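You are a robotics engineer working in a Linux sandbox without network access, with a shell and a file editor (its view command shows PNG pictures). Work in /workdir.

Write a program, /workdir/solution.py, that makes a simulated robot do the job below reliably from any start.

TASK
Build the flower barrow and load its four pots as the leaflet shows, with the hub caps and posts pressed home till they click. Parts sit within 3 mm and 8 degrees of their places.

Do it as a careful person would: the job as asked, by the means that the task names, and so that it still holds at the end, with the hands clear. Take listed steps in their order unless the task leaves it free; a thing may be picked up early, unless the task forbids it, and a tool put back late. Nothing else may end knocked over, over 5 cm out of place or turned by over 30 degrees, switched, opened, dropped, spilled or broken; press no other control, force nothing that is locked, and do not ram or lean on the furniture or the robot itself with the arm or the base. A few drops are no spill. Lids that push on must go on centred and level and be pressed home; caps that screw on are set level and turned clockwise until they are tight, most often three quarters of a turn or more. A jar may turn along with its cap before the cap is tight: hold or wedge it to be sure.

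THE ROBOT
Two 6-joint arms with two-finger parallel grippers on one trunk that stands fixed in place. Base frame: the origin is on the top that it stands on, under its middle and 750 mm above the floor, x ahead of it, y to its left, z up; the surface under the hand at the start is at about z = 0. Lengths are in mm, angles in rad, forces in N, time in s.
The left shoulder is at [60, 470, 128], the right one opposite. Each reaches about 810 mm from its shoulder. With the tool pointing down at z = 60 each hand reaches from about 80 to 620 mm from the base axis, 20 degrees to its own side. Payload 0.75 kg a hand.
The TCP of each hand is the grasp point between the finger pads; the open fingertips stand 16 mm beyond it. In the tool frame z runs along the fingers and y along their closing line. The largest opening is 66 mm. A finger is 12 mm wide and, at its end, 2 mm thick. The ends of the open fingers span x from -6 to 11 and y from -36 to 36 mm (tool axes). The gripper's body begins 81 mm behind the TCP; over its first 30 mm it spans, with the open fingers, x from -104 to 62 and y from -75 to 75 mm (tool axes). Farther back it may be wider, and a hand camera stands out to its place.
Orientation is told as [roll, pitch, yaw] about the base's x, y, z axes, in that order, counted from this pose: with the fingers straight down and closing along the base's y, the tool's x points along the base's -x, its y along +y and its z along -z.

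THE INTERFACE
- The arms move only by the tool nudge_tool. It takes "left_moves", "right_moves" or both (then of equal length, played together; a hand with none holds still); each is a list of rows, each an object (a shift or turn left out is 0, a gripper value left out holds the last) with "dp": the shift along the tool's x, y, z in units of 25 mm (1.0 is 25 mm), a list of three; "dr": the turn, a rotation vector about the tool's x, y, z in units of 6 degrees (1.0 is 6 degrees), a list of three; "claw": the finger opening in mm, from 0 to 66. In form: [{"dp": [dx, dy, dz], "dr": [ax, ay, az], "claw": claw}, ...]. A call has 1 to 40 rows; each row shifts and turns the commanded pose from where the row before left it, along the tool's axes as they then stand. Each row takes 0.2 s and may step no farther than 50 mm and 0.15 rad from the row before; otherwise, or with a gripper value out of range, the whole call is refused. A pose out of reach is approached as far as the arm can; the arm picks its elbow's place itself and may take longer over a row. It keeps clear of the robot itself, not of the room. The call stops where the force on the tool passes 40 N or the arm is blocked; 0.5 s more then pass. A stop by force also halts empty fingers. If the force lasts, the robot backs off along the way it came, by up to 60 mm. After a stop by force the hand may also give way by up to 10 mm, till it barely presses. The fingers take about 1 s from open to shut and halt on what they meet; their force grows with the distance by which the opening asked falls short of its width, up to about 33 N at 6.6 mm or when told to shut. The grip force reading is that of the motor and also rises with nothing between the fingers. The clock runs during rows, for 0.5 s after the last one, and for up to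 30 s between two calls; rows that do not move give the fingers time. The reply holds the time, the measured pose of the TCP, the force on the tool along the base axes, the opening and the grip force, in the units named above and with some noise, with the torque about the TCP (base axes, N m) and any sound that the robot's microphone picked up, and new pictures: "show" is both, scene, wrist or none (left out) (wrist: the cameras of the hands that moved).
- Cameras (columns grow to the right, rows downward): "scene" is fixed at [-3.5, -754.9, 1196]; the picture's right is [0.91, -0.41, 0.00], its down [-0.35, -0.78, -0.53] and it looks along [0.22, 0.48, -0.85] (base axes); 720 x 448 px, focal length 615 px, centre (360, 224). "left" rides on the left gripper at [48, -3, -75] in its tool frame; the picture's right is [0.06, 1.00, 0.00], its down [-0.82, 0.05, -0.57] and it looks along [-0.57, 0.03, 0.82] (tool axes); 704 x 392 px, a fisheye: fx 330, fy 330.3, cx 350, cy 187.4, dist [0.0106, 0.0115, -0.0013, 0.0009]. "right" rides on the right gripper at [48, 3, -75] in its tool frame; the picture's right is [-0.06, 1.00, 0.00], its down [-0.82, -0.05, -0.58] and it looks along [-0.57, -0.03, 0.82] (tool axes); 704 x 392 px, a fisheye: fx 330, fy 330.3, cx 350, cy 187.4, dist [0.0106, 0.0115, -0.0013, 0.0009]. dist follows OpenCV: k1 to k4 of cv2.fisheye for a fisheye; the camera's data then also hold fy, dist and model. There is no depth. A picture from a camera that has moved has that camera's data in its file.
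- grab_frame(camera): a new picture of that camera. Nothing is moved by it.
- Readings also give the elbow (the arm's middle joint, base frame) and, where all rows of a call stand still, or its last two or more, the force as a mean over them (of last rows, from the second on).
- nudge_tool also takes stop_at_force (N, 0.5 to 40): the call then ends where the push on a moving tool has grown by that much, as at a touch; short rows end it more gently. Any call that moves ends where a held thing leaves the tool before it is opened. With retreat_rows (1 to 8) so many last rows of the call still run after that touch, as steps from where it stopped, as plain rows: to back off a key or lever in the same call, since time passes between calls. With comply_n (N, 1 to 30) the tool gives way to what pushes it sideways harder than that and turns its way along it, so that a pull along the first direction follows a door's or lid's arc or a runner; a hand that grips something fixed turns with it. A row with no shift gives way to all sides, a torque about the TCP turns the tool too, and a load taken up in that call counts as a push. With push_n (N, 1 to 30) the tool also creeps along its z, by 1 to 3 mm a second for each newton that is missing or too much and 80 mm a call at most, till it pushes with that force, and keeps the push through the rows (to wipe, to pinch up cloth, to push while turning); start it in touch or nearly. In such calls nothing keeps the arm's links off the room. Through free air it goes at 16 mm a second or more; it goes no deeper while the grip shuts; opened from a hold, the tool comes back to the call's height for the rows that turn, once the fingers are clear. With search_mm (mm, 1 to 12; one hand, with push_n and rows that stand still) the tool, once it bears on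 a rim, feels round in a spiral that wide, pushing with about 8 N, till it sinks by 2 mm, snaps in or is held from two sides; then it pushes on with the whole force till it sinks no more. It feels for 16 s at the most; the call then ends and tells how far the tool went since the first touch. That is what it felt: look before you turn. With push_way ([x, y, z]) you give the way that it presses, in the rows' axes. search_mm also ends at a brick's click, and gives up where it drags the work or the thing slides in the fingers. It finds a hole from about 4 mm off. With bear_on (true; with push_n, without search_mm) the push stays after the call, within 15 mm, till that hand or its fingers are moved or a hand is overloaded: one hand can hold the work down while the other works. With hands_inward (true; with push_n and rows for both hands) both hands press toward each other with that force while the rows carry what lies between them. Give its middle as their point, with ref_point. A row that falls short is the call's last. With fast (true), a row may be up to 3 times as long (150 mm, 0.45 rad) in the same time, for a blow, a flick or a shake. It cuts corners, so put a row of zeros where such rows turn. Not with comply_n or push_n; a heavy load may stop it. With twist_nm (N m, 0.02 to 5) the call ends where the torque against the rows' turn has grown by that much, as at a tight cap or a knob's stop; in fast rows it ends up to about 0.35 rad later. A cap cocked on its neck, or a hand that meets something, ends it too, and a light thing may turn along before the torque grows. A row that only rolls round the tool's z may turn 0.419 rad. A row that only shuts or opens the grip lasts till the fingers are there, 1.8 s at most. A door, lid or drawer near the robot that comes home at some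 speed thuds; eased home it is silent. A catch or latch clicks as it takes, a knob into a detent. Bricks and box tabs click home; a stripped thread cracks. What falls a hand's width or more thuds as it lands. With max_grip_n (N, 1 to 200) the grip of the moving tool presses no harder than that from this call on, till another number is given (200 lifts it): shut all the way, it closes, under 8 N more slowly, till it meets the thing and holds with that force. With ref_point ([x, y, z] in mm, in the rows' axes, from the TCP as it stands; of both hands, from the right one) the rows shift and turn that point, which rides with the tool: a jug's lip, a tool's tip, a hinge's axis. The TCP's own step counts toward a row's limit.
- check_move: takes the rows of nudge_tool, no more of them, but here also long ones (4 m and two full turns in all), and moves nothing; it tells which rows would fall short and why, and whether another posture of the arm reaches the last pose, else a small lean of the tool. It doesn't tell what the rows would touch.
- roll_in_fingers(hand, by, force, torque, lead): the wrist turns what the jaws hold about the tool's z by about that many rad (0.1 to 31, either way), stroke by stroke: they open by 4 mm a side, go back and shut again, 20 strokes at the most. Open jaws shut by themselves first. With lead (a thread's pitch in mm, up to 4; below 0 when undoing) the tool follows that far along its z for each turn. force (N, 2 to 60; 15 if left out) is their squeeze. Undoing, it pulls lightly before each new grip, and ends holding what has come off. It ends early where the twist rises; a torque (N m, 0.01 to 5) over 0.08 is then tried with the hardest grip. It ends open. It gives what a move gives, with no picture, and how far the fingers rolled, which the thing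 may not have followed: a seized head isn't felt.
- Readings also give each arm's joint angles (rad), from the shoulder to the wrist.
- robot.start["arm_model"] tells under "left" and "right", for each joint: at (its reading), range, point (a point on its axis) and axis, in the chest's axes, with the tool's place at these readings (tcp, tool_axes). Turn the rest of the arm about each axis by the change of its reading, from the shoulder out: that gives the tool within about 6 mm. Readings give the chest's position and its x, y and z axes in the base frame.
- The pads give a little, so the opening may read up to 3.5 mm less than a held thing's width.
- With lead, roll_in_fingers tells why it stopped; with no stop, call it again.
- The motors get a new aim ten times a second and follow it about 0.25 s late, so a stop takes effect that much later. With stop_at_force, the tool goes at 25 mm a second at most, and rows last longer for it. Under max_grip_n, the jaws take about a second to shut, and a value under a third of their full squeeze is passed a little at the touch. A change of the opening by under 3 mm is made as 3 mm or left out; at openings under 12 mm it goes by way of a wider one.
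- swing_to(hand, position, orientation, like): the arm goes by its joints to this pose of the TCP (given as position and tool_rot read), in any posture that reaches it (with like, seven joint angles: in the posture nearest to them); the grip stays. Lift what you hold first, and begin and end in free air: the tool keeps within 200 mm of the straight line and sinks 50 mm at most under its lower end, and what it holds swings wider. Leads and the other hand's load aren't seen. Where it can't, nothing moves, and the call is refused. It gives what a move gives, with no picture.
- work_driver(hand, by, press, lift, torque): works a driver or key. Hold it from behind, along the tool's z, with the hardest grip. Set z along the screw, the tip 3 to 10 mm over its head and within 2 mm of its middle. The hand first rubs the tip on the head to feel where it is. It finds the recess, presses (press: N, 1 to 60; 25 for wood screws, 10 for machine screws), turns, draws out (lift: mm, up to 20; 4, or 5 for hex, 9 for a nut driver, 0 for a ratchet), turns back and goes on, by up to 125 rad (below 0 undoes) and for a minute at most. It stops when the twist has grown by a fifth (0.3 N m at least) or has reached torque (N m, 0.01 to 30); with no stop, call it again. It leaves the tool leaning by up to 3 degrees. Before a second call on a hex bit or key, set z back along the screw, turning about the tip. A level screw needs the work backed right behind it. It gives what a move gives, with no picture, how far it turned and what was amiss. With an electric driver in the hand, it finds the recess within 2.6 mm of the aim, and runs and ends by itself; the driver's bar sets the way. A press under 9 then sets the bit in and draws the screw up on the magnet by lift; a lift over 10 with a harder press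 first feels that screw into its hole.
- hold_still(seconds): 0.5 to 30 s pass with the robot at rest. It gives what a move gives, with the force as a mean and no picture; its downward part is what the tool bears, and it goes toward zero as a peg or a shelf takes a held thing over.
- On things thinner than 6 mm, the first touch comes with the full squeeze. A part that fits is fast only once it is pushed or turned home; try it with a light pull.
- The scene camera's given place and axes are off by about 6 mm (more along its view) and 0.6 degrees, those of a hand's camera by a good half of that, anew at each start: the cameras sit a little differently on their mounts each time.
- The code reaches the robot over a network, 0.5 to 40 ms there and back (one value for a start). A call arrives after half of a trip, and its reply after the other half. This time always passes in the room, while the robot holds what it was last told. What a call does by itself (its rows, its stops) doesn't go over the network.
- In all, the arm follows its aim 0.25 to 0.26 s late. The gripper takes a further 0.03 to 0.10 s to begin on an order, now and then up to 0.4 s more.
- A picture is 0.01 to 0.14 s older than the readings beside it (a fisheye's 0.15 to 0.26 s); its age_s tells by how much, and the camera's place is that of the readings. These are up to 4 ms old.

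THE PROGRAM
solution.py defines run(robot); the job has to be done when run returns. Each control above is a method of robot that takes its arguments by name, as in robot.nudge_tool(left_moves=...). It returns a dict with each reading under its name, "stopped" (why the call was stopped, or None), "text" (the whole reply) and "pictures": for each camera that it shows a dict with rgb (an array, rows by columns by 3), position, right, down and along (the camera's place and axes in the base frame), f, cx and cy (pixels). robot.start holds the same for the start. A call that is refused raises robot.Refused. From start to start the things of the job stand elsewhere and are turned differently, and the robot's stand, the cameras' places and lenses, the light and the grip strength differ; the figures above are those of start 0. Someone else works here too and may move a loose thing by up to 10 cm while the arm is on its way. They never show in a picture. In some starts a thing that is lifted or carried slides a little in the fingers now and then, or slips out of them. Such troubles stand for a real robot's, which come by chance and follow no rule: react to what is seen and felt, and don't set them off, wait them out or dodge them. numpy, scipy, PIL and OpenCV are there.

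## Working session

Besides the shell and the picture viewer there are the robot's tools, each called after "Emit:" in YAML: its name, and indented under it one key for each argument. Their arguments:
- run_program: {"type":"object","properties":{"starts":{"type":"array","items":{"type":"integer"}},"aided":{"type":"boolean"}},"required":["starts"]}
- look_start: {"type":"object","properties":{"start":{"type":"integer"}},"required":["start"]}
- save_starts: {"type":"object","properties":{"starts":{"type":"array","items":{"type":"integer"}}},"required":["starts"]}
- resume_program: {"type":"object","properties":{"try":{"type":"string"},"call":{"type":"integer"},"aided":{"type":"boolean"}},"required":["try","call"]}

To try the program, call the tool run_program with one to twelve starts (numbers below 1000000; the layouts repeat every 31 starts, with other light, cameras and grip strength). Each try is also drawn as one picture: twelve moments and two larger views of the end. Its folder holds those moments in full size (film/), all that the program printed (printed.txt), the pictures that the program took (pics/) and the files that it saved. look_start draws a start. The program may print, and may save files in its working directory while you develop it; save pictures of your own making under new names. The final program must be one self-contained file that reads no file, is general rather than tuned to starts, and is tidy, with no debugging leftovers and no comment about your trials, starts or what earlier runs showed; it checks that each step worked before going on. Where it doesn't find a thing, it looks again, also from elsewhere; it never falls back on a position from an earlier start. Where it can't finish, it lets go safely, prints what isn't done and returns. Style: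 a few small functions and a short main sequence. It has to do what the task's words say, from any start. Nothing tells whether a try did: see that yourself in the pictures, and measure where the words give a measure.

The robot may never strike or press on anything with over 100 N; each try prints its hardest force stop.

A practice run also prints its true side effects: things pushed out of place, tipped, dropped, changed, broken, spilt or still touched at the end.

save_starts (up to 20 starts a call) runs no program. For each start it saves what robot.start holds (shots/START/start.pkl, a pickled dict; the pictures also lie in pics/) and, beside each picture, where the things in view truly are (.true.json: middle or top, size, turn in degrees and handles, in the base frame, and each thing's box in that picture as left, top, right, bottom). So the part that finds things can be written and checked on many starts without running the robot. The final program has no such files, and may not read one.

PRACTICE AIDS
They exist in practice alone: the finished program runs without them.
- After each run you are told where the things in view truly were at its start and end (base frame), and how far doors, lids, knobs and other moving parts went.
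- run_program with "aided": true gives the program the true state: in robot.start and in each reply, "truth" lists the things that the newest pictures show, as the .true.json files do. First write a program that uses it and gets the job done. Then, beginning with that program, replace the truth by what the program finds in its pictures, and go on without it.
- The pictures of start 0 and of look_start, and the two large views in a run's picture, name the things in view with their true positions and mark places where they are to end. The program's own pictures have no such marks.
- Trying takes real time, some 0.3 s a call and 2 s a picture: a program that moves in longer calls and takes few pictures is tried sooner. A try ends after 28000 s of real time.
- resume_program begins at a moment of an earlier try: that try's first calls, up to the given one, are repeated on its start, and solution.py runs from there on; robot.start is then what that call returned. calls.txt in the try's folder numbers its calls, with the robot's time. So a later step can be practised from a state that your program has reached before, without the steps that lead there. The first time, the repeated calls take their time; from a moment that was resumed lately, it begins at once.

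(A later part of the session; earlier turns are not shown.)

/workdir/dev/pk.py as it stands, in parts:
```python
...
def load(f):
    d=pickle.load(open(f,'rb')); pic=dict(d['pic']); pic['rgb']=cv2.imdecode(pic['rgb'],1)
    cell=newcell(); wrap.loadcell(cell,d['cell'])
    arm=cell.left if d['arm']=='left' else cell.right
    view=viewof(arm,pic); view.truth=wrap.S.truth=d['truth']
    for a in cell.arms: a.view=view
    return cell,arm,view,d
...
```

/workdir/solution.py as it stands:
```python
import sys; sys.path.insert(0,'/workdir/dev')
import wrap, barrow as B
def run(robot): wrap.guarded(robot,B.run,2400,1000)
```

View /workdir/start0/pics/000_scene.png

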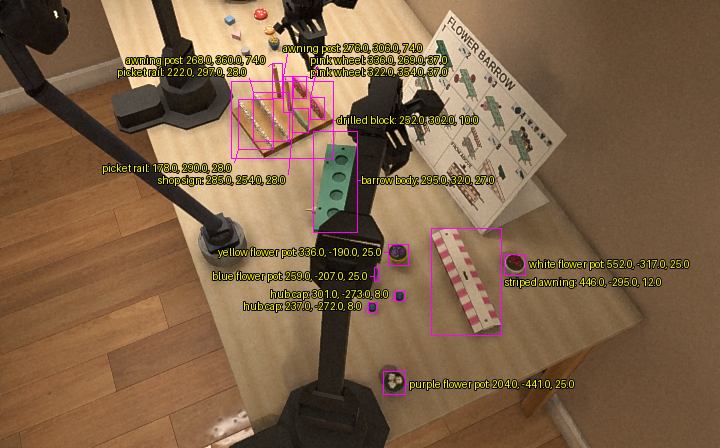

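```bash
cd /workdir; cat lv.sh sheet.py sv.py dev/pk.py dev/dry.py dev/world.py dev/ed.py; ls runs | tail -14; ls runs/012_start33 | head -30; python -c "
import json
for x in json.load(open('shots/0/pics/000_scene.true.json'))['things'] if isinstance(json.load(open('shots/0/pics/000_scene.true.json')),dict) else json.load(open('shots/0/pics/000_scene.true.json')): print(x)
" | cut -c1-260
```

```text
#!/bin/sh
# lv.sh RUN START PATTERN NLINES
grep -A${4:-60} -m1 -e "$3" /workdir/runs/$1_start$2/log.txt | cut -c1-5,12- | sed -e 's/  */ /g' -e 's/\[ /[/g' -e 's/ \]/]/g' -e 's/-0\. /0 /g' -e 's/-0\.\]/0]/g' -e 's/est-true //' -e 's/rot \[[^]]*\] //' | cut -c1-${5:-150}
import sys,cv2,numpy as np,glob
d=glob.glob('/workdir/runs/'+sys.argv[1]+'*')[0] if '_' not in sys.argv[1] else '/workdir/runs/'+sys.argv[1].replace('_','_start')
args=[a for a in sys.argv[2:] if ':' not in a]; crop=[a for a in sys.argv[2:] if ':' in a]
ims=[cv2.imread(d+'/o/%03d.jpg'%int(a)) for a in args]
if crop: x0,y0,x1,y1=map(int,crop[0].split(':')); ims=[i[2*y0:2*y1,2*x0:2*x1] for i in ims]
for i,a in zip(ims,args): cv2.putText(i,a,(8,i.shape[0]-10),0,1.0,(255,255,255),2)
c=1 if len(ims)==1 else 2 if len(ims)<=4 or not crop else 3
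while len(ims)%c: ims.append(ims[0]*0)
o=np.vstack([np.hstack(ims[i:i+c]) for i in range(0,len(ims),c)]); s=min(1,1500/o.shape[1])
cv2.imwrite('/workdir/v/a.png',cv2.resize(o,None,fx=s,fy=s,interpolation=cv2.INTER_AREA))
import sys,cv2,numpy as np
# sv.py run_start:n ... -> montage of raw overlays, 3 columns
ims=[]
for a in sys.argv[1:]:
    r,n=a.split(':'); i=cv2.imread('/workdir/runs/%s/o/%03d.jpg'%(r.replace('_','_start'),int(n))); i=cv2.resize(i,(640,356),interpolation=cv2.INTER_AREA); cv2.putText(i,a,(4,350),0,.6,(255,255,255),1); ims.append(i)
c=3 if len(ims)>4 else 2
while len(ims)%c: ims.append(ims[0]*0)
cv2.imwrite('/workdir/v/a.png',np.vstack([np.hstack(ims[i:i+c]) for i in range(0,len(ims),c)]))
import pickle,glob,cv2,numpy as np
import barrow as B, wrap
class R: pass
_start=pickle.load(open('/workdir/shots/0/start.pkl','rb'))
def newcell():
    r=R(); r.start=_start; return B.Cell(r)
def viewof(arm,pic,pose=None):
    hands=arm.mate.hand_shape(arm.mate.joints).include(B.fingers_shape(arm.width),arm.pose)
    v=B.View(pic,arm.pose@arm.mount if pose is None else pose,hands); v.picture=pic; return v
def load(f):
    d=pickle.load(open(f,'rb')); pic=dict(d['pic']); pic['rgb']=cv2.imdecode(pic['rgb'],1)
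    cell=newcell(); wrap.loadcell(cell,d['cell'])
    arm=cell.left if d['arm']=='left' else cell.right
    view=viewof(arm,pic); view.truth=wrap.S.truth=d['truth']
    for a in cell.arms: a.view=view
    return cell,arm,view,d
def path(run,start,n): return '/workdir/runs/%s_start%s/o/%03d.pkl'%(run,start,n)
def survey_views(run,s,ns,calibrated=True):
    good=load(path(run,s,21))[0]; out=[]
    for n in ns:
        cell,arm,view,d=load(path(run,s,n))
        if calibrated:
            for a,g in zip(cell.arms,good.arms): a.offsets=g.offsets
        v=viewof(arm,view.picture); v.truth=d['truth']; out.append(v)
    return out
def show(view,items,crop=None,scale=2):
    img=cv2.resize(view.picture['rgb'][...,::-1],None,fx=scale,fy=scale,interpolation=cv2.INTER_CUBIC)
    for shape,pose,cover,col in items:
        for p in B.Edges(view,shape,pose,cover).pixels(pose): cv2.circle(img,(int(((p[0]+.5)*scale-.5)*8),int(((p[1]+.5)*scale-.5)*8)),8,col,-1,cv2.LINE_AA,3)
    return img if crop is None else img[crop[1]*scale:crop[3]*scale,crop[0]*scale:crop[2]*scale]
import os; os.environ['OMP_NUM_THREADS']='1'; os.environ['OPENBLAS_NUM_THREADS']='1'
import sys,time,pickle,numpy as np,traceback
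import barrow as B, world, pk
class R: pass
def follow(s,path,**k):
    s.raw=path[-1].copy(); s.calls+=1; s.rows+=len(path)
def set_claw(s,w,**k): s.claw=w; s.width=w or s.expect
B.Arm.follow=follow; B.Arm.set_claw=set_claw; B.Arm.look=lambda s:s.view; B.Arm.calls=0; B.Arm.rows=0; B.Arm.expect=0; B.Arm.anchor=lambda s:None
for n in ('sight','sight_load'): setattr(B,n,lambda *a,**k:True)
class F: good=False
B.search=lambda *a:F
B.Arm.strained=lambda s,pose,*a:s.backward(pose)
B.Cell.clicks=9
def peck(s):
    for out in (11,7.5,4.5,-4): s.arm.slide(s.tool(s.kind.depth+out))
    return True
B.Fitting.peck=peck
_p=B.take_hold
def pick(cell,arm,part,hold,width):
    arm.expect=width; out.append(arm.name[0].upper()+':'+part.name.replace(' ','')); _p(cell,arm,part,hold,width); arm.expect=0
B.take_hold=pick
_s=B.set_down
def sd(cell,arm,t,spot): out.append('->(%d,%d,%d)'%(*spot[:2,3],np.degrees(B.heading(spot)))); _s(cell,arm,t,spot)
B.set_down=sd
def setup(s):
    r=R(); r.start=pickle.load(open(f'/workdir/shots/{s}/start.pkl','rb')); cell=B.Cell(r); world.populate(cell,s)
    for a in cell.arms: a.view=B.View(r.start['pictures'][a.name],np.eye(4),B.Shape()); cell.park(a)
    return cell
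out=[]
if __name__=='__main__':
  for s in ([int(a) for a in sys.argv[1:]] or range(31)):
    out=[]; t=time.time()
    try:
        cell=setup(s); B.make_room(cell,B.JOBS)
        for j in B.JOBS: B.do_job(cell,j)
        res='OK'
    except B.Trouble as e: res='FAIL '+str(e)+' @'+'>'.join(f.name for f in traceback.extract_tb(e.__traceback__)[1:])
    print(s,'%.0fs'%(time.time()-t),res,' '.join(o for i,o in enumerate(out) if o[0]=='-' or (i+1<len(out) and out[i+1][0]=='-') or o[0]=='L' and o[2:5] not in('whe','rai','pos','sig') or i==len(out)-1),flush=True)
import json,pickle,numpy as np
import barrow as B
LEAF={0:(618,2,-86),7:(492,41,-87),8:(565,-46,-91),10:(585,79,-90),11:(550,35,-89),12:(551,22,-90),14:(555,-52,-91),16:(557,-2,-88),17:(560,95,-92),25:(589,47,-93),27:(571,-14,-90),29:(583,-9,-81),4:(611,-122,-92),6:(623,-44,-90),19:(618,-42,-90),21:(602,11,-96)}
def truth_of(s):
    out={}
    for s2 in (s%31,s%31+31):
      for c in ['scene','left','right']:
        try: ts=json.load(open(f'/workdir/shots/{s2}/pics/000_{c}.true.json'))['things']
        except FileNotFoundError: continue
        for t in ts: out[(t['name'],tuple(t['centre']))]=t
    return list(out.values())
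def layout_of(robot):
    b=[t for t in robot.start['truth'] if t['name']=='barrow body'][0]
    for s in range(31):
        if any(t['name']==b['name'] and np.allclose(t['centre'],b['centre'],atol=1.5) and abs(t['yaw']-b['yaw'])<2 for t in truth_of(s)): return s
def P(t,dx=0): return B.shift(*t['centre'][:2])@B.spin('z',t['yaw'])@B.shift(dx)
def populate(cell,s):
    ts=truth_of(s); f=lambda n:[t for t in ts if t['name']==n]
    def add(n,P): cell[n].local=P; cell[n].lost=False
    add('body',P(f('barrow body')[0],-21))
    add('block',P(f('drilled block')[0]) if f('drilled block') else P(f('shop sign')[0])@B.shift(-52,-25))
    add('awning',P(f('striped awning')[0]))
    for i,t in enumerate(f('hub cap')): add(f'cap {i+1}',P(t))
    for c in ('white','blue','yellow','purple'): add(c+' pot',P(f(c+' flower pot')[0]))
    cell.things.remove(cell['unseen'])
    if s in LEAF: x,y,a=LEAF[s]
    else:
        xs=np.vstack([B.apply(t.pose,t.kind.balls[:,:3]) for t in cell.things if t.name not in('leaflet','foot','stand')]); x,y,a=max(560,xs[abs(xs[:,1])<215][:,0].max()+120),0,-90
    add('leaflet',B.shift(x,y)@B.spin('z',a+90)@B.shift(-96))
def sub(f,a,b,n=1):
    f='/workdir/'+f if not f.startswith('/') else f
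    s=open(f).read(); assert a in s,(f,a); open(f,'w').write(s.replace(a,b,n))
def between(f,a,b,new):
    f='/workdir/'+f; s=open(f).read(); i=s.index(a); j=s.index(b,i+1) if b else len(s); open(f,'w').write(s[:i]+new+s[j:])
011_start7
011_start8
012_start31
012_start32
012_start33
012_start35
012_start36
012_start38
012_start41
012_start43
012_start45
012_start50
012_start52
012_start55
calls.txt
film
film.png
log.txt
o
pics
printed.txt
solution.py
state_170.pkl
state_209.pkl
state_250.pkl
state_260.pkl
state_267.pkl
state_332.pkl
state_340.pkl
state_372.pkl
state_94.pkl
{'name': 'barrow body', 'centre': [295.0, 32.0, 27.0], 'size': [282.0, 80.0, 54.0], 'yaw': 60.0, 'tilt': 0, 'foot_top_z': [0.0, 54.0], 'box': [313, 131, 357, 232]}
{'name': 'pink wheel', 'centre': [322.0, 354.0, 37.0], 'size': [58.0, 58.0, 8.0], 'yaw': -81.0, 'tilt': 90, 'foot_top_z': [5.0, 69.0], 'box': [293, 76, 306, 98]}
{'name': 'picket rail', 'centre': [178.0, 290.0, 28.0], 'size': [170.0, 6.0, 32.0], 'yaw': -81.0, 'tilt': 0, 'foot_top_z': [12.0, 45.0], 'box': [238, 99, 273, 149]}
{'name': 'pink wheel', 'centre': [336.0, 269.0, 37.0], 'size': [58.0, 58.0, 8.0], 'yaw': -81.0, 'tilt': 90, 'foot_top_z': [5.0, 69.0], 'box': [310, 97, 324, 119]}
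{'name': 'picket rail', 'centre': [222.0, 297.0, 28.0], 'size': [170.0, 6.0, 32.0], 'yaw': -81.0, 'tilt': 0, 'foot_top_z': [12.0, 45.0], 'box': [253, 92, 289, 141]}
{'name': 'white flower pot', 'centre': [552.0, -317.0, 25.0], 'size': [43.0, 43.0, 50.0], 'yaw': -94.0, 'tilt': 0, 'foot_top_z': [0.0, 50.0], 'box': [504, 254, 525, 275]}
{'name': 'blue flower pot', 'centre': [259.0, -207.0, 25.0], 'size': [43.0, 43.0, 50.0], 'yaw': -89.0, 'tilt': 0, 'foot_top_z': [0.0, 50.0], 'box': [374, 267, 379, 281]}
{'name': 'yellow flower pot', 'centre': [336.0, -190.0, 25.0], 'size': [43.0, 43.0, 50.0], 'yaw': 88.0, 'tilt': 0, 'foot_top_z': [0.0, 50.0], 'box': [388, 244, 408, 265]}
{'name': 'purple flower pot', 'centre': [204.0, -441.0, 25.0], 'size': [43.0, 43.0, 50.0], 'yaw': -74.0, 'tilt': 0, 'foot_top_z': [0.0, 50.0], 'box': [383, 371, 405, 394]}
{'name': 'striped awning', 'centre': [446.0, -295.0, 12.0], 'size': [244.0, 59.0, 23.0], 'yaw': -97.0, 'tilt': 0, 'foot_top_z': [0.0, 23.0], 'box': [431, 228, 501, 335]}
{'name': 'shop sign', 'centre': [285.0, 254.0, 28.0], 'size': [70.0, 4.0, 33.0], 'yaw': -81.0, 'tilt': 0, 'foot_top_z': [11.0, 44.0], 'box': [292, 108, 308, 132]}
{'name': 'hub cap', 'centre': [301.0, -273.0, 8.0], 'size': [18.0, 18.0, 16.0], 'yaw': -86.0, 'tilt': 0, 'foot_top_z': [0.0, 16.0], 'box': [395, 291, 404, 301]}
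{'name': 'awning post', 'centre': [268.0, 360.0, 74.0], 'size': [12.0, 12.0, 124.0], 'yaw': -81.0, 'tilt': 0, 'foot_top_z': [12.0, 136.0], 'box': [272, 63, 282, 98]}
{'name': 'hub cap', 'centre': [237.0, -272.0, 8.0], 'size': [18.0, 18.0, 16.0], 'yaw': 31.0, 'tilt': 0, 'foot_top_z': [0.0, 16.0], 'box': [368, 302, 376, 312]}
{'name': 'awning post', 'centre': [276.0, 306.0, 74.0], 'size': [12.0, 12.0, 124.0], 'yaw': -81.0, 'tilt': 0, 'foot_top_z': [12.0, 136.0], 'box': [283, 76, 292, 112]}
{'name': 'drilled block', 'centre': [252.0, 302.0, 10.0], 'size': [170.0, 200.0, 20.0], 'yaw': -81.0, 'tilt': 0, 'foot_top_z': [0.0, 20.0], 'box': [231, 81, 333, 158]}
```

```bash
cd /workdir; ./lv.sh 012 33 "JOB wheel 1" 260 170
```

```text
 94 === JOB wheel 1 real 1424s cpu 133s
 94 do_job wheel 1
 94 take_hold right wheel 1 [3.5 -31. 0.] 8
 95 claw r 66 -> 66.0 F [0. 0.1 -1.]
 96 move r 5 to [257.7 111.6 105.3] err [-1. -0.4 0.5] F [-0.9 -1.6 1.6] w 66.0 
 97 LOOK #29 right
 97 search block q 1.00 n 106 moved [0.7 2.7 0.7 -0.1 -0.3 0.2] [[0.2 -1.9 0.7] yaw 0.2 tilt 0.3/0]
 97 search wheel 1 q 0.75 n 55 moved [0.4 0.3 0.2 0.1 -0.2 0.] [[0.5 -1.7 0.8] yaw 0.3 tilt 90.0/90]
 98 claw r 22 -> 21.8 F [-1. -2.3 0.1]
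 99 move r 4 to [273.5 137.7 76.] err [-2.4 0.4 -2.] F [-3. -5. -0.3] w 21.8 
 100 move r 1 to [273.5 137.7 76.] err [-1.2 0.1 -1.2] F [-1.3 -5.9 -0.1] w 21.8 
 101 move r 2 to [276.2 143.3 55.1] err [1.6 -0.5 1.7] F [-1.3 -5.2 0.1] w 21.8 
 102 move r 1 to [276.2 143.3 55.1] err [1.3 -0.5 1.2] F [-1.7 -4.2 -0.1] w 21.8 
 103 move r 1 to [276.2 143.3 55.1] err [-0.4 1.2 0.2] F [-1.2 -6.5 -0.3] w 21.8 
 104 claw r 0 -> 7.3 F [0.1 -3.4 0.1]
 105 move r 4 to [275.6 144.8 69.2] err [-0.1 -1. -0.6] F [0.5 0.2 -1.9] w 6.9 
 106 move r 3 to [275.5 143.8 93.7] err [-0.8 -1.3 -0.2] F [0.4 0. -2.] w 6.9 
 107 move r 19 to [246.5 -420. 279.] err [0.5 1.7 3.2] F [2.2 0.8 0.8] w 6.9 
 107 steady left [108. -6.2 69.]
 108 move l 19 to [148.5 29.6 132.8] err [1.7 1.5 -1.2] F [-0.1 3.3 -0.8] w 66.0 
 109 LOOK #30 left
 109 search body q 0.90 n 430 moved [-1. -0.1 -0.3 0.1 0.3 0.1] [[0.5 -0.5 -0.4] yaw 0.1 tilt 0.3/0]
 110 claw l 0 -> 0.0 F [-0.6 1.5 -0.1]
 111 move l 6 to [146.3 19. 66.4] err [-0.1 -0.5 -0.9] F [0.4 -0.2 1.6] w 0.0 
 112 move l 6 to [146.3 19. 58.4] err [-0.3 0.8 2.4] F [0.1 3.1 3.1] w 0.0 push [-1.3 -4.8 -20.]
 112 insert
 112 approach
 113 move r 17 to [281.7 -103.4 81.6] err [3.2 1.3 0.3] F [-1.8 -2.8 0.5] w 6.9 
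 113 look 15
 114 LOOK #31 right
 114 sight_load wheel 1 q 0.95 n 80 moved [0.6 0.1 0.1 0.6 0.3 -0.8] [[-0.6 -1. 0.3] yaw -0.5 tilt 89.6/89]
 114 search body q 0.83 n 210 moved [1.2 -0.3 -0.2 0.1 -0.1 -0.4] [[-0.3 0.2 -0.2] yaw -0.3 tilt 0.2/0]
 114 -> look True offsets [-3.9 -32.4 24.8]
 114 -> approach None offsets [-3.9 -32.4 24.8]
 114 peck
 115 move r 3 to [280.4 -103. 49.6] err [2. -1.6 0.4] F [0.1 0. -0.1] w 6.9 
 116 move r 1 to [281.3 -99.7 49.6] err [-0.2 0.2 0.5] F [-0.8 -3.6 -1.7] w 6.9 
 117 move r 1 to [282.1 -96.8 49.6] err [0.4 1.5 0.8] F [-1.5 -3. 0.6] w 6.9 
 117 look
 118 LOOK #32 right
 118 sight_load wheel 1 q 0.90 n 75 moved [-0.1 -0.1 0.1 0.3 0.3 0.1] [[-0.8 -0.3 1.] yaw -0.5 tilt 89.4/89]
 118 search body q 0.87 n 181 moved [0.4 0.1 0.5 -0.2 -0.1 0.] [[-0.7 0.1 0.3] yaw -0.3 tilt 0.2/0]
 118 -> look True offsets [-0.3 -0.9 18.7]
 119 move r 1 to [282.3 -95. 49.6] err [1.5 -0.3 -0.2] F [2.5 3.8 1.] w 6.9 
 120 move r 1 to [282.3 -95. 49.6] err [-0.7 -0.5 0.5] F [1.8 3.4 -1.] w 6.9 
 121 move r 5 to [283.5 -90.7 49.6] err [0.3 2.4 4.7] F [0.6 -2.5 -1.9] w 6.9 push [1.1 3.9 0.]
 121 offsets [0.3 -4.7 11.3]
 121 look
 122 LOOK #33 right
 122 sight_load wheel 1 q 0.88 n 70 moved [0 -0.1 0.1 0.2 0 0.1] [[-0.2 -0.8 1.3] yaw -0.2 tilt 90.7/91]
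 122 search body q 0.20 n 39 moved [0. -0.5 0.3 -0.1 0.1 0] [[-0.7 -2.4 -0.4] yaw -1.3 tilt 0.1/1]
 122 -> look False offsets [0.1 -5.2 11.]
 123 move r 1 to [284.1 -87.9 54.8] err [0.2 0.2 0] F [1.3 1.7 0.2] w 6.9 
 124 move r 3 to [281.3 -98.6 54.8] err [0. 0.2 -2.3] F [2.2 4.1 -1.1] w 6.9 
 124 -> peck False offsets [0. -3. 21.9]
 124 peck
 125 move r 1 to [280.1 -103.2 49.6] err [0.8 0.6 -0.2] F [1.4 4.7 -0.5] w 6.9 
 126 move r 1 to [281. -99.8 49.6] err [-1.9 -0.5 -0.3] F [-1.8 -3.7 0.8] w 6.9 
 127 move r 1 to [281.8 -96.9 49.6] err [0.7 -0.9 0.2] F [-2.3 -2.6 -0.5] w 6.9 
 127 look
 128 LOOK #34 right
 128 sight_load wheel 1 q 0.86 n 68 moved [0 0 0.1 0.2 0. 0.] [[0.3 -0.8 1.3] yaw -0.5 tilt 90.0/90]
 128 search body q 0.27 n 59 moved [0.2 0.1 0 0. -0.3 0.9] [[-0.9 -4.3 0.4] yaw -0.3 tilt 0.4/0]
 128 -> look False offsets [-1. -0.2 21.]
 129 move r 1 to [282.3 -95. 49.5] err [-0.4 -0.3 -0.1] F [-1.5 -2.9 0.5] w 6.9 
 130 move r 5 to [283.5 -90.7 49.5] err [1.3 3.1 1.6] F [0.6 -0.2 -1.9] w 6.9 push [1.1 3.9 0.]
 130 offsets [-0.5 -1.6 10.4]
 130 look
 131 LOOK #35 right
 131 sight_load wheel 1 q 0.89 n 68 moved [0 0 0 0 0. 0.] [[-0.3 -0.7 1.2] yaw 0.7 tilt 90.9/91]
 131 search body q 0.18 n 34 moved [-0.3 -0.5 -0.2 -0.1 -0.1 0.2] [[-0.3 -3.6 0.2] yaw -1.1 tilt 0.3/0]
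 131 -> look False offsets [-0.5 -2.1 9.7]
 131 -> peck True offsets [-0.5 -2.1 9.7]
 131 -> insert None offsets [-0.5 -2.1 9.7]
 131 push_home 0
 132 move r 5 to [287.7 -77.3 50.5] err [0.7 2.3 2.7] F [-0.1 -2.4 -1.] w 6.9 push [1.1 3.9 0.]
 132 offsets [-0.5 -3.7 -2.7]
 132 look
 133 LOOK #36 right
 133 sight_load wheel 1 q 0.84 n 65 moved [0. 0. 0.1 0.2 0 0.] [[0. -0.8 0.9] yaw -0.2 tilt 90.5/91]
 133 search body q 0.19 n 41 moved [-0.3 -1.4 0.1 -0.2 0.2 -0.9] [[-1.1 -9.4 0.3] yaw -7.1 tilt 0.2/0]
 133 -> look False offsets [-0.5 -3.8 -2.7]
 134 move r 1 to [288.4 -74.8 53.3] err [0.1 0 0.2] F [-0.2 -1. -1.6] w 6.9 
 134 -> push_home None offsets [-0.6 -4. -2.7]
 134 withdraw right 13.9
 135 claw r 13.9 -> 13.9 F [0.9 0.5 0.8]
 136 move r 5 to [288.4 -75.1 78.6] err [0.4 0. -0.2] F [-0.6 0.6 -2.3] w 13.9 
 137 move r 4 to [288.6 -75.6 118.4] err [0. 0. -0.4] F [0. 0.5 -2.6] w 13.9 
 138 move l 1 to [144.5 18.8 58.7] err [0.3 1.1 0.3] F [-0.9 0.3 -0.8] w 0.0 
 138 withdraw left 0
 139 claw l 0 -> 0.0 F [-0.3 0.2 -1.5]
 140 move l 5 to [145.8 23.2 83.7] err [2.1 -2. -0.3] F [-0.7 1.2 -2.5] w 0.0 
 141 move l 4 to [149.5 26.7 122.6] err [0.6 -1.4 -1.6] F [0.5 0. -2.2] w 0.0 
 142 move l 19 to [246.5 420. 279.] err [-1.6 -0.2 1.5] F [2.3 -1.1 1.3] w 0.0 
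 142 seated wheel 1 right
 143 LOOK #37 right
 143 search body q 0.20 n 62 moved [0.9 -1. -2. 0. -0.1 0.5] [[-2.3 -9.9 -1.6] yaw -5.8 tilt 0.2/0]
 143 look_at wheel 1
 144 move r 7 to [275.9 -163.1 121.2] err [-1.2 -1.5 -1.6] F [1.6 2.2 -0.2] w 13.9 
 145 LOOK #38 right
 145 search body q 0.29 n 41 moved [-0.3 -1.9 -2.2 0.6 -0.5 -1.] [[-0.5 -8.6 -1.7] yaw -7.3 tilt 0.9/0]
 145 look_at wheel 1
 146 move r 4 to [270. -140.4 106.] err [0.3 1.6 1.3] F [-0.5 -2.1 0.] w 13.9 
 147 LOOK #39 right
 147 search body q 0.35 n 45 moved [-0.4 -0.6 -1.4 0. -0.2 -1.9] [[-0.9 -9.8 -1.] yaw -8.2 tilt 0.3/0]
 147 -> seated False
 147 TROUBLE the wheel 1 isn't home
 147 recover wheel 1
 149 claw l 66 -> 66.0 F [1.6 -0.1 1.2]
 150 move r 1 to [270.9 -137.8 108.1] err [-0.1 0.7 0.4] F [0.2 1. -0.1] w 13.9 
 151 move r 2 to [270.9 -137.8 153.1] err [0.4 1. -3.3] F [-0.1 -0.2 -2.2] w 13.9 
 153 claw r 66 -> 66.0 F [-0.7 -0.3 0.3]
 154 move r 10 to [246.5 -420. 279.] err [-0.9 -2.3 3.6] F [1.2 -0.2 -1.2] w 66.0 
 154 survey body,wheel 1
 155 move l 9 to [206.6 168.6 292.] err [-1. -0.5 3.8] F [-1.8 2.5 -2.2] w 66.0 
 156 LOOK #40 left
 156 find body
 156 detect body q 0.91 [249.6 4.5 -1.4] on [[-2.1 -0.3 -1.4] yaw 0.2 tilt 0.1/0]
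 156 -> found [249.6 4.5 -1.4] [[-2.1 -0.3 -1.4] yaw 0.2 tilt 0.1/0]
 156 find wheel 1
 156 detect wheel 1 q 0.44 [290.4 -93.1 3.9] on [[7.4 -21.1 -25.1] yaw 43.6 tilt 0.2/90]
 156 look_at wheel 1
 157 move l 10 to [254.9 -58.8 84.8] err [-3. -1.7 -5.6] F [-1.5 4.3 -0.1] w 66.0 
 158 LOOK #41 left
 158 detect wheel 1 q 0.49 [276.8 -70.1 30.3] on [[-6.2 1.9 1.3] yaw -5.6 tilt 90.2/90]
 158 -> LOST [276.8 -70.1 30.3] [[-6.2 1.9 1.3] yaw -5.6 tilt 90.2/90]
 159 move r 7 to [191.9 -232.2 284.6] err [-0.7 -2.6 1.2] F [-1.7 -2.8 -1.2] w 66.0 
 160 LOOK #42 right
 160 find wheel 1
 160 detect wheel 1 q 0.45 [287. -54.9 3.8] on [[4. 17.1 -25.2] yaw 58.3 tilt 0.2/90]
 160 look_at wheel 1
 161 move r 23 to [292.1 -150.6 119.8] err [1.5 2.4 -0.1] F [0.7 -0.2 0.8] w 66.0 
 162 LOOK #43 right
 162 detect wheel 1 q 0.31 [283. -54. 3.8] on [[0 18. -25.2] yaw 66.7 tilt 0.3/90]
 162 -> LOST [283. -54. 3.8] [[0 18. -25.2] yaw 66.7 tilt 0.3/90]
 163 move l 13 to [362.9 129.7 302.1] err [1.5 1.1 -3.3] F [-0.2 0.1 -2.1] w 66.0 
 164 LOOK #44 left
 164 find wheel 1
 164 detect wheel 1 q 0.00 [283. -54. 3.8] on [[0 18. -25.2] yaw 66.7 tilt 0.3/90]
 164 -> LOST [283. -54. 3.8] [[0 18. -25.2] yaw 66.7 tilt 0.3/90]
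 165 move r 11 to [333.3 -225.2 361.8] err [2. 1.2 0.8] F [-3.2 -2. -3.3] w 66.0 
 166 LOOK #45 right
 166 find wheel 1
 166 detect wheel 1 q 0.00 [283. -54. 3.8] on [[0 18. -25.2] yaw 66.7 tilt 0.3/90]
 166 -> LOST [283. -54. 3.8] [[0 18. -25.2] yaw 66.7 tilt 0.3/90]
 167 move r 30 to [326.7 -220.1 271.7] err [-1. 1.3 -2.] F [2.4 3. 1.9] w 66.0 
 168 LOOK #46 right
 168 find wheel 1
 168 detect wheel 1 q 0.00 [283. -54. 3.8] on [[0 18. -25.2] yaw 66.7 tilt 0.3/90]
 168 -> LOST [283. -54. 3.8] [[0 18. -25.2] yaw 66.7 tilt 0.3/90]
 169 move l 12 to [55.1 349.2 271.1] err [1.5 3.7 0] F [0.1 -0.8 1.8] w 66.0 
 170 LOOK #47 left
 170 find wheel 1
 170 detect wheel 1 q 0.74 [284.7 -74.6 28.8] on [[1.7 -2.6 -0.2] yaw 0.1 tilt 89.9/90]
 170 -> found [284.7 -74.6 28.8] [[1.7 -2.6 -0.2] yaw 0.1 tilt 89.9/90]
 170 === JOB wheel 1 real 1598s cpu 140s
 170 do_job wheel 1
 171 move l 12 to [246.5 420. 279.] err [-1.5 0. 1.7] F [-3.1 -0.4 -2.7] w 66.0 
 171 take_hold right wheel 1 [3.5 -31. 0.] 8
 172 move r 7 to [300.1 -78.7 113.8] err [-0.4 -1.4 -0.4] F [0. -1.1 -0.5] w 66.0 
 173 LOOK #48 right
 173 search wheel 1 q 0.95 n 84 moved [2.2 -0.5 -0.4 0.7 -0.1 0] [[-0.4 -1.7 0.3] yaw 0.2 tilt 89.2/90]
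 174 claw r 22 -> 21.8 F [-0.3 -1.4 0.1]
 175 move r 4 to [282.7 -73.3 71.8] err [0.6 -0.6 1.3] F [0.3 -0.1 1.5] w 21.8 
 176 move r 2 to [282.7 -73.4 49.3] err [0 0.6 1.4] F [0. 0.5 2.] w 21.8 
 177 claw r 0 -> 7.3 F [-0.8 -0.9 2.5]
 178 move r 4 to [282.4 -73.4 63.2] err [-1.3 -1.3 -3.2] F [0.2 -0.1 -2.] w 7.3 
 179 move r 3 to [281.1 -74.7 85.1] err [-0.8 -0.1 -3.] F [-0.8 -0.2 -2.3] w 7.3 
 180 move r 17 to [246.5 -420. 279.] err [0.7 1.6 4.3] F [2.4 0.8 0.8] w 7.3 
 180 steady left [112.4 -4.4 69.]
 182 move l 23 to [136.6 29.6 131.6] err [0.1 -0.8 -3.] F [-0.6 3.1 -0.6] w 66.0 
 183 LOOK #49 left
 183 search body q 0.79 n 176 moved [-2.4 -1.2 0.5 0.1 0.2 0.2] [[0.3 0.5 -1.] yaw 0.4 tilt 0.1/0]
 184 claw l 0 -> 0.0 F [0.2 2.6 -0.8]
 185 move l 6 to [145.2 21.5 66.] err [2.8 -1.1 1.4] F [-0.8 -0.8 0.8] w 0.0 
 186 move l 1 to [145.2 21.5 66.] err [-1.4 -0.3 -2.1] F [-0.1 -3.7 0.3] w 0.0 
 187 move l 6 to [145.2 21.5 58.] err [-1.9 0.8 2.4] F [1.4 4.5 9.] w 0.0 push [-0.8 -4.9 -20.]
 187 insert
 187 approach
 188 move r 18 to [293.8 -85.2 82.] err [-1.5 0.6 -4.4] F [-0.4 -0.2 0.] w 7.3 
 188 look 15
 189 LOOK #50 right
 189 sight_load wheel 1 q 0.92 n 85 moved [0.4 -0.3 -0.5 -0.9 0. -0.6] [[0.2 -0.1 0.8] yaw -0.5 tilt 90.3/90]
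 189 search body q 0.82 n 203 moved [1.3 -0.4 0. -0.4 0 0.2] [[0.1 -0.2 0.] yaw -0.4 tilt 0.4/0]
 189 -> look True offsets [0.9 -28.3 26.3]
 189 -> approach None offsets [0.9 -28.3 26.3]
 189 peck
 190 move r 3 to [293. -85. 49.1] err [1.5 0.5 3.] F [1.4 0.7 1.2] w 7.3 
 191 move r 1 to [293.5 -81.6 49.2] err [1.2 -1.2 1.4] F [0.1 -0.5 1.] w 7.3 
 192 move r 1 to [293.9 -78.6 49.2] err [-1.4 -1.7 0.5] F [-1.8 -3. 0.7] w 7.3 
 192 look
 193 LOOK #51 right
 193 sight_load wheel 1 q 0.86 n 79 moved [-0.1 -0.2 -0.1 -0.2 0.3 0.1] [[-0.4 0.2 1.2] yaw -0.4 tilt 90.5/90]
 193 search body q 0.86 n 191 moved [0.5 0.1 0.6 0.1 -0.1 0.2] [[-0.4 -0.3 0.7] yaw -0.2 tilt 0.3/0]
 193 -> look True offsets [1. 0.1 22.2]
 194 move r 1 to [294. -76.4 49.8] err [-0.7 -1. -0.2] F [-2.5 -4.2 -1.1] w 7.3 
 195 move r 5 to [294.7 -72. 49.8] err [1. 3.5 2.9] F [-0.8 0. -1.2] w 7.3 push [0.6 4. 0.]
 195 offsets [-0.6 -2.8 10.1]
 195 look
 196 LOOK #52 right
 196 sight_load wheel 1 q 0.84 n 76 moved [-0.1 -0.1 -0.2 -0.5 0 0.1] [[-0.1 -0.4 0.6] yaw -0.1 tilt 91.7/90]
 196 search body q 0.83 n 144 moved [-0.1 -0.4 1.3 -0.2 0.4 0.3] [[-0.5 0 0.8] yaw 0.1 tilt 0.6/1]
 196 -> look True offsets [-0.3 -1.8 10.1]
 196 -> peck True offsets [-0.3 -1.8 10.1]
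 196 -> insert None offsets [-0.3 -1.8 10.1]
 196 push_home 0
 197 move r 5 to [297.1 -57.7 52.3] err [0.5 1.9 1.7] F [-0.8 -2. -2.3] w 7.3 push [0.6 4. 0.]
 197 offsets [-0.7 -2.7 -2.2]
 197 look
 198 LOOK #53 right
 198 sight_load wheel 1 q 0.80 n 71 moved [-0.1 -0.1 -0.1 -0.1 0.1 0.1] [[0. 0 0.9] yaw -1.0 tilt 91.1/90]
 198 search body q 0.77 n 165 moved [0. -0.9 0.7 0.1 0.6 0.8] [[-0.6 -0.3 0.3] yaw -0.2 tilt 1.0/1]
 198 -> look True offsets [-0.3 -1.7 -0.6]
 199 move r 1 to [297.6 -55.6 54.2] err [0.1 0.1 0.2] F [-0.5 -0.4 -1.8] w 7.3 
 199 -> push_home None offsets [-0.4 -1.9 -0.8]
 199 withdraw right 14.3
 200 claw r 14.3 -> 14.2 F [0.8 0.6 0.7]
 201 move r 5 to [297.6 -55.4 79.5] err [0.2 -0.4 -2.5] F [0. 0. -1.9] w 14.2 
 202 move r 4 to [297.6 -55.7 117.1] err [1.1 0.5 -2.2] F [0.1 -0.8 -1.5] w 14.2 
 203 move l 1 to [142.2 20.8 60.3] err [0.6 -0.4 0.3] F [0.2 0.2 1.3] w 0.0 
 203 withdraw left 0
 204 claw l 0 -> 0.0 F [0. -0.9 0.]
 205 move l 5 to [140.3 23.4 85.1] err [-0.6 -0.4 -4.6] F [-0.2 0.9 -2.9] w 0.0 
 206 move l 4 to [136.3 27.8 119.7] err [0. 0.5 -4.1] F [-1.1 2.4 -2.8] w 0.0 
 208 move l 23 to [246.5 420. 279.] err [-1.2 -0.8 1.3] F [2.1 -0.7 2.4] w 0.0 
 208 seated wheel 1 right
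 209 LOOK #54 right
 209 search body q 0.71 n 216 moved [-0.6 0.4 -2.4 0.3 -0.9 0.1] [[0.4 -0.8 0.2] yaw -0.0 tilt 0.1/0]
 209 search wheel 1 q 0.94 n 72 moved [0.5 2.1 0.4 -0.2 -0.7 0] [[-0.2 -0.5 0.9] yaw -0.1 tilt 91.1/90]
 209 -> seated True
 209 === JOB wheel 2 real 1698s cpu 141s
 209 do_job wheel 2
 210 move r 18 to [246.5 -420. 279.] err [-1.9 0.7 0.2] F [2.3 0.9 1.3] w 14.2 
 210 take_hold left wheel 2 [3.5 31. 0] 8
 211 claw l 66 -> 65.3 F [1.3 -0.7 -0.3]
 212 move l 8 to [332.9 260.2 114.3] err [-1.1 2.2 -1.2] F [-0.2 -0.2 1.1] w 65.3 
 213 LOOK #55 left
 213 search block q 0.92 n 97 moved [0.7 1.5 1.5 -0.2 -0.1 0.2] [[1.2 -3.2 1.5] yaw 0.4 tilt 0.3/0]
 213 search wheel 2 q 0.82 n 67 moved [-0.2 -0.1 -0.2 -0.4 0.5 0] [[0.7 -2.9 1.2] yaw 1.4 tilt 90.3/90]
 214 claw l 22 -> 22.4 F [0.9 0.2 0.9]
 215 move l 4 to [328.6 249. 71.1] err [0.6 -0.1 1.6] F [1.2 -0.1 1.9] w 22.4 
 216 move l 2 to [324.8 240.9 52.3] err [1.1 0. 1.] F [1.4 -0.2 1.5] w 22.4 
 217 claw l 0 -> 7.3 F [1. 1.5 4.5]
 218 move l 4 to [325.4 240.2 66.8] err [0.1 0.2 -2.2] F [0. -0.2 -2.2] w 7.3 
 219 move l 3 to [325.5 240.4 89.7] err [1.4 -0.4 -1.8] F [0.2 0.9 -2.5] w 7.3 
 220 move l 14 to [246.5 420. 279.] err [-0.5 0.2 0] F [0.8 -0.3 -0.8] w 7.3 
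 220 steady right [56. 6. 67.8]
 221 claw r 66 -> 66.0 F [-0.8 1.1 -1.]
 223 move r 19 to [185. -0.2 129.6] err [-2.8 1. 0.2] F [-0.3 -1.6 0.2] w 66.0 
 224 LOOK #56 right
 224 search body q 0.81 n 246 moved [-0.3 -0.8 1. 0. 0.4 0.1] [[0.5 0 1.1] yaw 0.1 tilt 0.4/0]
 225 claw r 0 -> 0.0 F [-0.2 -2.1 0.4]
 226 move r 6 to [201.5 13.4 68.9] err [0.7 -0.6 0.4] F [-0.9 0.1 0.8] w 0.0 
 227 move r 6 to [201.5 13.4 60.9] err [2.1 -0.5 2.] F [2.3 0.3 10.4] w 0.0 push [0.6 5. -20.]
 227 insert
 227 approach
 229 move l 21 to [316.9 83.4 82.2] err [-1.1 -0.2 -1.7] F [-2.3 2.6 -0.2] w 7.3 
 229 look 15
 230 LOOK #57 left
 230 sight_load wheel 2 q 0.91 n 87 moved [0.6 0.9 0. -0.3 -0.3 0.7] [[0.6 -1.9 0.3] yaw 0.5 tilt 89.5/90]
 230 search body q 0.89 n 233 moved [-0.8 2.2 -0.3 0.1 0.1 0.3] [[1.2 -2.3 -0.3] yaw 0.4 tilt 0.1/0]
```

```bash
cd /workdir; grep -l "search_mm\|push_n" runs/*/solution.py | head; grep -n "push_n\|search_mm\|bear_on" dev/barrow_v1.py src_v1/*.py | head; ./lv.sh 012 50 "JOB cap 1" 150 160
```

```text
runs/009_start14/solution.py
 367 === JOB cap 1 real 2141s cpu 158s
 367 do_job cap 1
 368 move l 14 to [246.5 420. 279.] err [-1.5 0.6 -1.4] F [2.6 -0.7 0.8] w 63.9 
 368 take_hold right cap 1 [-3.4 -5.9 18.8] 18
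 369 claw r 66 -> 66.0 F [-0.3 0.9 1.1]
 370 move r 17 to [355.6 -240. 42.9] err [-1.6 -0.1 -0.7] F [-1.5 -2.3 1.1] w 66.0 
 371 LOOK #85 right
 371 search cap 1 q 0.91 n 74 moved [4.7 3.9 -0.3 0.2 0.1 -0.1] [[-3.5 -1.9 -0.7] yaw -41.2 tilt 0.3/0]
 372 claw r 36 -> 36.0 F [-2.1 -0.8 1.5]
 373 move r 4 to [379.3 -273.9 26.1] err [0.9 0. -0.6] F [-0.6 1. 0.4] w 36.0 
 374 move r 2 to [385.5 -281.9 8.8] err [1.1 0.2 2.2] F [0.3 0. 1.7] w 36.0 
 375 move r 1 to [385.5 -281.9 8.8] err [0.3 -0.5 -0.4] F [-0.8 -0.4 0.8] w 36.0 
 376 claw r 0 -> 16.7 F [0.2 1.3 2.9]
 377 move r 4 to [385.7 -282.5 22.3] err [-1.5 0.1 -2.9] F [0.5 0.3 -2.4] w 16.7 
 378 move r 3 to [384.2 -282.4 44.4] err [-1.8 -0.6 -3.2] F [0.7 0.4 -1.9] w 16.7 
 379 move r 17 to [246.5 -420. 279.] err [-0.6 -1. -1.7] F [0.3 0.9 -1.9] w 16.7 
 379 steady left [-50. 0.5 70.8]
 380 claw l 66 -> 63.9 F [1.1 -0.4 -0.5]
 381 move l 15 to [352. -20.2 132.6] err [-1.4 -1.6 2.3] F [-2.9 5.3 -1.2] w 63.9 
 382 LOOK #86 left
 382 search body q 0.96 n 323 moved [0.7 -0.3 -0.1 0.3 0.1 0] [[-5.5 0.9 -0.2] yaw -0.7 tilt 0.3/0]
 383 claw l 0 -> 0.0 F [-0.8 0.5 -0.1]
 384 move l 6 to [347.9 -29.7 66.9] err [0.7 0.2 -1.8] F [0.6 -0.7 0.9] w 0.0 
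 385 move l 6 to [347.9 -29.7 58.9] err [1.1 0.5 1.3] F [-1.1 6.6 8.5] w 0.0 push [-1.9 -5.7 -24.]
 385 insert
 385 approach
 386 move r 14 to [323.7 -115.6 61.5] err [0.4 -0.9 1.1] F [0.7 0.1 0.9] w 16.7 
 386 look 15
 387 LOOK #87 right
 387 sight_load cap 1 q 0.42 n 25 moved [-0.6 -1.3 1.3 -1. 0.4 0] [[-5.1 -0.1 -0.1] yaw -0.8 tilt 91.2/90]
 387 search body q 0.83 n 258 moved [-1.9 0.2 1.5 0.1 -0.3 -0.5] [[-3.6 1.2 1.6] yaw -0.2 tilt 0.3/0]
 387 -> look True offsets [0.8 -31.5 19.1]
 387 -> approach None offsets [0.8 -31.5 19.1]
 387 peck
 388 move r 3 to [324.7 -116.5 30.8] err [-0.5 -0.6 -1.4] F [-1.9 -0.5 1.] w 16.7 
 389 move r 1 to [325.9 -113.2 30.8] err [-0.3 0.6 0.7] F [-2.5 -0.9 0.2] w 16.7 
 390 move r 1 to [326.9 -110.4 30.8] err [0.2 -1.2 -0.1] F [-2.1 -2.1 1.1] w 16.7 
 390 look
 391 LOOK #88 right
 391 sight_load cap 1 q 0.73 n 45 moved [-0.8 -1.7 1.4 -1. 0.4 -0.1] [[-4.8 0 0.7] yaw -0.4 tilt 91.1/90]
 391 search body q 0.82 n 218 moved [-0.4 1. 0.4 -0.1 0 0.] [[-3.6 0.1 2.] yaw -0.1 tilt 0.3/0]
 391 -> look True offsets [-1. -1.4 13.6]
 392 move r 1 to [327.3 -108.1 29.4] err [-0.3 -0.5 -1.4] F [-2.8 -2.7 0.9] w 16.7 
 393 move r 1 to [327.3 -108.1 29.4] err [-0.2 0.5 -1.] F [2.9 2.4 -1.6] w 16.7 
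 394 move r 1 to [327.3 -108.1 29.4] err [-1.1 0.1 -1.] F [2.6 1.2 -1.2] w 16.7 
 395 move r 1 to [327.3 -108.1 29.4] err [-0.6 -0.1 -0.7] F [0.1 0.6 -1.8] w 16.7 
 396 move r 5 to [328.8 -103.8 29.4] err [0.3 -0.8 1.8] F [-3.1 -7.5 -1.6] w 16.7 push [1.6 4.7 0.]
 396 offsets [-0.5 -1.9 6.7]
 397 move r 13 to [328.8 -103.8 29.4] err [1.2 -0.6 1.4] F [1.4 -1.7 -1.7] w 16.7 push [1.6 4.7 0.]
 397 offsets [-1.3 -1.4 6.2]
 397 look
 398 LOOK #89 right
 398 sight_load cap 1 q 0.74 n 46 moved [0.2 0.3 0.1 1.1 -0.3 0.1] [[-5.4 -0.1 0.7] yaw -2.9 tilt 89.3/88]
 398 search body q 0.82 n 237 moved [0.5 -0.3 0.1 0 0 0.2] [[-4. 0.5 2.1] yaw 0.1 tilt 0.3/0]
 398 -> look True offsets [-1.2 -1.1 6.8]
 399 move r 1 to [329.9 -104.4 30.8] err [-0.1 0 0.2] F [-0.7 -0.1 -0.6] w 16.7 
 400 move r 2 to [327.4 -111.1 31.] err [0.5 0.7 -0.7] F [3.4 3. -1.9] w 16.7 
 400 -> peck False offsets [-1.4 -0.6 13.2]
 400 peck
 401 move r 1 to [324.8 -115.5 29.3] err [-0.4 0.5 -0.2] F [2.1 2.6 -2.1] w 16.7 
 402 move r 1 to [325.9 -112.2 29.3] err [0.2 0.2 1.3] F [-2.4 -0.7 0.3] w 16.7 
 403 move r 1 to [326.9 -109.3 29.3] err [1. -0.3 -0.9] F [-2. -1.6 1.9] w 16.7 
 403 look
 404 LOOK #90 right
 404 sight_load cap 1 q 0.69 n 44 moved [-0.2 -0.3 0. 0. 0. 0.] [[-5.2 -0.3 0.6] yaw -1.7 tilt 90.3/89]
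 404 search body q 0.83 n 219 moved [0.1 0.3 -0.1 -0.1 0 -0.1] [[-4.1 0.3 2.] yaw -0.1 tilt 0.4/0]
 404 -> look True offsets [-1.5 0.7 11.8]
 405 move r 1 to [327. -107.6 28.9] err [0.3 0.1 -0.3] F [1.8 1.7 -1.2] w 16.7 
 406 move r 5 to [328.4 -103.4 28.9] err [-0.2 0.1 1.3] F [-1.3 -4.8 -4.8] w 16.7 push [1.6 4.7 0.]
 406 offsets [0.3 -1.1 5.9]
 407 move r 13 to [328.4 -103.4 28.9] err [-0.1 0 1.4] F [1.4 -2.1 -3.] w 16.7 push [1.6 4.7 0.]
 407 offsets [0.1 -1.1 6.]
 407 look
 408 LOOK #91 right
 408 sight_load cap 1 q 0.71 n 46 moved [0.3 0.4 0. 0.8 -0.7 -0.1] [[-5. -0.2 0.2] yaw -2.2 tilt 89.6/89]
 408 search body q 0.80 n 214 moved [0.4 -0.1 -0.2 0. 0. 0] [[-4.5 0.6 1.8] yaw -0.1 tilt 0.3/0]
 408 -> look True offsets [-0.1 -0.9 6.2]
 409 move r 1 to [328.3 -103.4 30.3] err [-0.1 0 0.] F [-0.7 -0.7 -0.4] w 16.7 
 410 move r 2 to [325.7 -110.7 30.3] err [0.4 -0.5 -0.4] F [1.2 3.2 -2.3] w 16.7 
 410 -> peck False offsets [-0.6 -0.5 14.3]
 410 peck
 411 move r 1 to [324. -115.4 28.7] err [2.1 -0.7 -0.3] F [2.7 2.9 -1.8] w 16.7 
 412 move r 1 to [325.1 -112.1 28.7] err [-0.8 1. 0.8] F [-1.5 -2. 0.3] w 16.7 
 413 move r 1 to [326.1 -109.2 28.7] err [-0.2 -0.8 0] F [-2.3 -1.6 0.7] w 16.7 
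 413 look
 414 LOOK #92 right
 414 sight_load cap 1 q 0.72 n 47 moved [-0.1 -0.2 0. -0.1 0 0] [[-5.1 0.1 0.9] yaw -1.9 tilt 90.1/89]
 414 search body q 0.83 n 226 moved [-0.3 0.3 0.1 0. 0 -0.1] [[-4.3 0.2 1.9] yaw -0.1 tilt 0.4/0]
 414 -> look True offsets [-0.1 0.4 12.8]
 415 move r 1 to [326.7 -107.7 28.6] err [1. -0.4 0.3] F [-2.2 -1.3 0.7] w 16.7 
 416 move r 1 to [326.7 -107.7 28.6] err [-2. -0.4 -0.8] F [3.2 1.4 -2.6] w 16.7 
 417 move r 1 to [326.7 -107.7 28.6] err [-1.4 -0.7 -0.6] F [-2.2 -0.1 0.2] w 16.7 
 418 move r 1 to [326.7 -107.7 28.6] err [0.9 0.5 0.8] F [-3.2 -0.2 2.4] w 16.7 
 419 move r 5 to [328.2 -103.4 28.7] err [0.2 -0.1 1.1] F [-3.1 -4.2 -5.1] w 16.7 push [1.6 4.7 0.]
 419 offsets [-0.2 -0.5 6.]
 420 move r 13 to [328.2 -103.4 28.7] err [-0.5 1.4 0.6] F [1.3 1.7 -6.3] w 16.7 push [1.6 4.7 0.]
 420 offsets [0.9 0 4.8]
 420 look
 421 LOOK #93 right
 421 sight_load cap 1 q 0.73 n 48 moved [1.4 2.2 -0.1 1.4 -0.5 0.1] [[-6.8 0.4 -0.7] yaw -1.5 tilt 88.9/89]
 421 search body q 0.76 n 210 moved [1. 0.2 0.2 0.1 0. 0.3] [[-4.4 0.4 2.1] yaw 0.1 tilt 0.3/0]
 421 -> look True offsets [1.6 2.5 5.]
 422 move r 1 to [327.6 -102.1 29.3] err [-0.2 -0.1 -0.1] F [0.1 1.4 -4.] w 16.7 
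 423 move r 3 to [324.5 -110.6 29.2] err [-0.5 -0.1 -0.5] F [3.6 1.9 -3.] w 16.7 
 423 -> peck False offsets [2.2 3.2 14.2]
 423 approach
 424 move r 2 to [324.5 -115.9 63.7] err [0.3 -0.8 -1.2] F [2.3 1.9 -2.3] w 16.7 
 424 look 15
 425 LOOK #94 right
 425 sight_load cap 1 q 0.52 n 33 moved [-0.4 -0.9 0.1 0.2 -0.5 -0.1] [[-6.2 0.6 -0.3] yaw -0.1 tilt 89.7/90]
 425 search body q 0.86 n 280 moved [0. 1.2 0.3 0.1 0.1 -0.5] [[-3.7 -0.5 2.3] yaw -0.4 tilt 0.3/0]
 425 -> look True offsets [-1.5 -31.5 18.3]
 425 -> approach None offsets [-1.5 -31.5 18.3]
 425 peck
 426 move r 3 to [322.8 -116.9 31.2] err [-0.9 1. 1.6] F [-0.1 0.5 1.3] w 16.7 
 427 move r 1 to [324. -113.6 31.2] err [1.7 -1. 0.1] F [-2.4 -2.1 0.] w 16.7 
 428 move r 1 to [325. -110.8 31.2] err [-1.1 -0.2 -0.8] F [-1.6 -1.5 1.2] w 16.7 
 428 look
 429 LOOK #95 right
 429 sight_load cap 1 q 0.71 n 48 moved [-0.4 -0.6 0 -0.7 0.4 0.7] [[-5.5 0.4 0] yaw 0.1 tilt 90.6/90]
 429 search body q 0.84 n 233 moved [-0.3 0.1 -0.2 -0.2 -0.1 -0.2] [[-3.4 0.2 2.1] yaw -0.6 tilt 0.4/0]
 429 -> look True offsets [0.5 -0.5 12.4]
 430 move r 1 to [325.2 -109.2 30.1] err [0.7 -0.1 -0.3] F [-3. -1.4 1.7] w 16.7 
 431 move r 5 to [326.7 -104.9 30.1] err [-0.4 -0.5 0.8] F [-2.4 -6.4 -3.8] w 16.7 push [1.7 4.7 0.]
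 431 offsets [0.3 -0.8 6.6]
 432 move r 13 to [326.7 -104.9 30.1] err [0.3 -0.2 1.] F [-0.7 -2.6 -2.7] w 16.7 push [1.7 4.7 0.]
 432 offsets [-0.3 -1.1 6.1]
 432 look
 433 LOOK #96 right
 433 sight_load cap 1 q 0.73 n 48 moved [0.1 0.2 0.1 -0.1 0. 0.5] [[-5.7 0.2 -0.4] yaw -1.1 tilt 90.4/90]
 433 search body q 0.83 n 226 moved [0.2 -0.1 -0.1 0. -0.1 0.4] [[-4.4 -0.8 2.] yaw -0.2 tilt 0.4/0]
 433 -> look True offsets [-0.3 -1.3 7.1]
 434 move r 1 to [327. -105.1 31.3] err [0 0. 0.1] F [-1. 0. -0.8] w 16.7 
 435 move r 2 to [324.8 -111.6 31.5] err [-0.4 0.6 0.7] F [2.5 2.4 -1.6] w 16.7 
 435 -> peck False offsets [0.3 -2.1 13.4]
 435 peck
 436 move r 1 to [323.3 -115.7 29.6] err [-1.1 0.5 -0.2] F [0.3 0. 0.7] w 16.7 
 437 move r 1 to [324.5 -112.4 29.6] err [-0.3 0.4 -0.5] F [-1.6 -2. 1.2] w 16.7 
 438 move r 1 to [325.4 -109.6 29.6] err [1.2 0.3 0.3] F [-2. -1.8 1.1] w 16.7 
 438 look
 439 LOOK #97 right
 439 sight_load cap 1 q 0.05 n 3 moved [0.5 -0.4 1.6 0.1 0 0.1] [[-6. 0.5 0.7] yaw -1.7 tilt 90.1/89]
 439 search body q 0.05 n 13 moved [0.7 -0.5 0.3 0 0.1 -0.4] [[-1. 0. 2.3] yaw -1.2 tilt 0.7/0]
 439 -> look False offsets [-1.5 0.1 10.9]
 440 move r 1 to [326.1 -107.7 29.6] err [0.5 -0.3 0.5] F [-1.4 -1.9 0.8] w 16.7 
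 441 move r 5 to [327.5 -103.8 29.5] err [-1. 0.1 -0.1] F [-1. -5.1 -5.5] w 16.7 push [1.6 4.7 0.]
 441 offsets [1. 0.7 5.9]
 442 move r 13 to [327.5 -103.8 29.5] err [-0.9 2.3 -0.5] F [2.3 2.2 -4.2] w 16.7 push [1.6 4.7 0.]
 442 offsets [1.6 1.1 3.9]
 442 look
 443 LOOK #98 right
```

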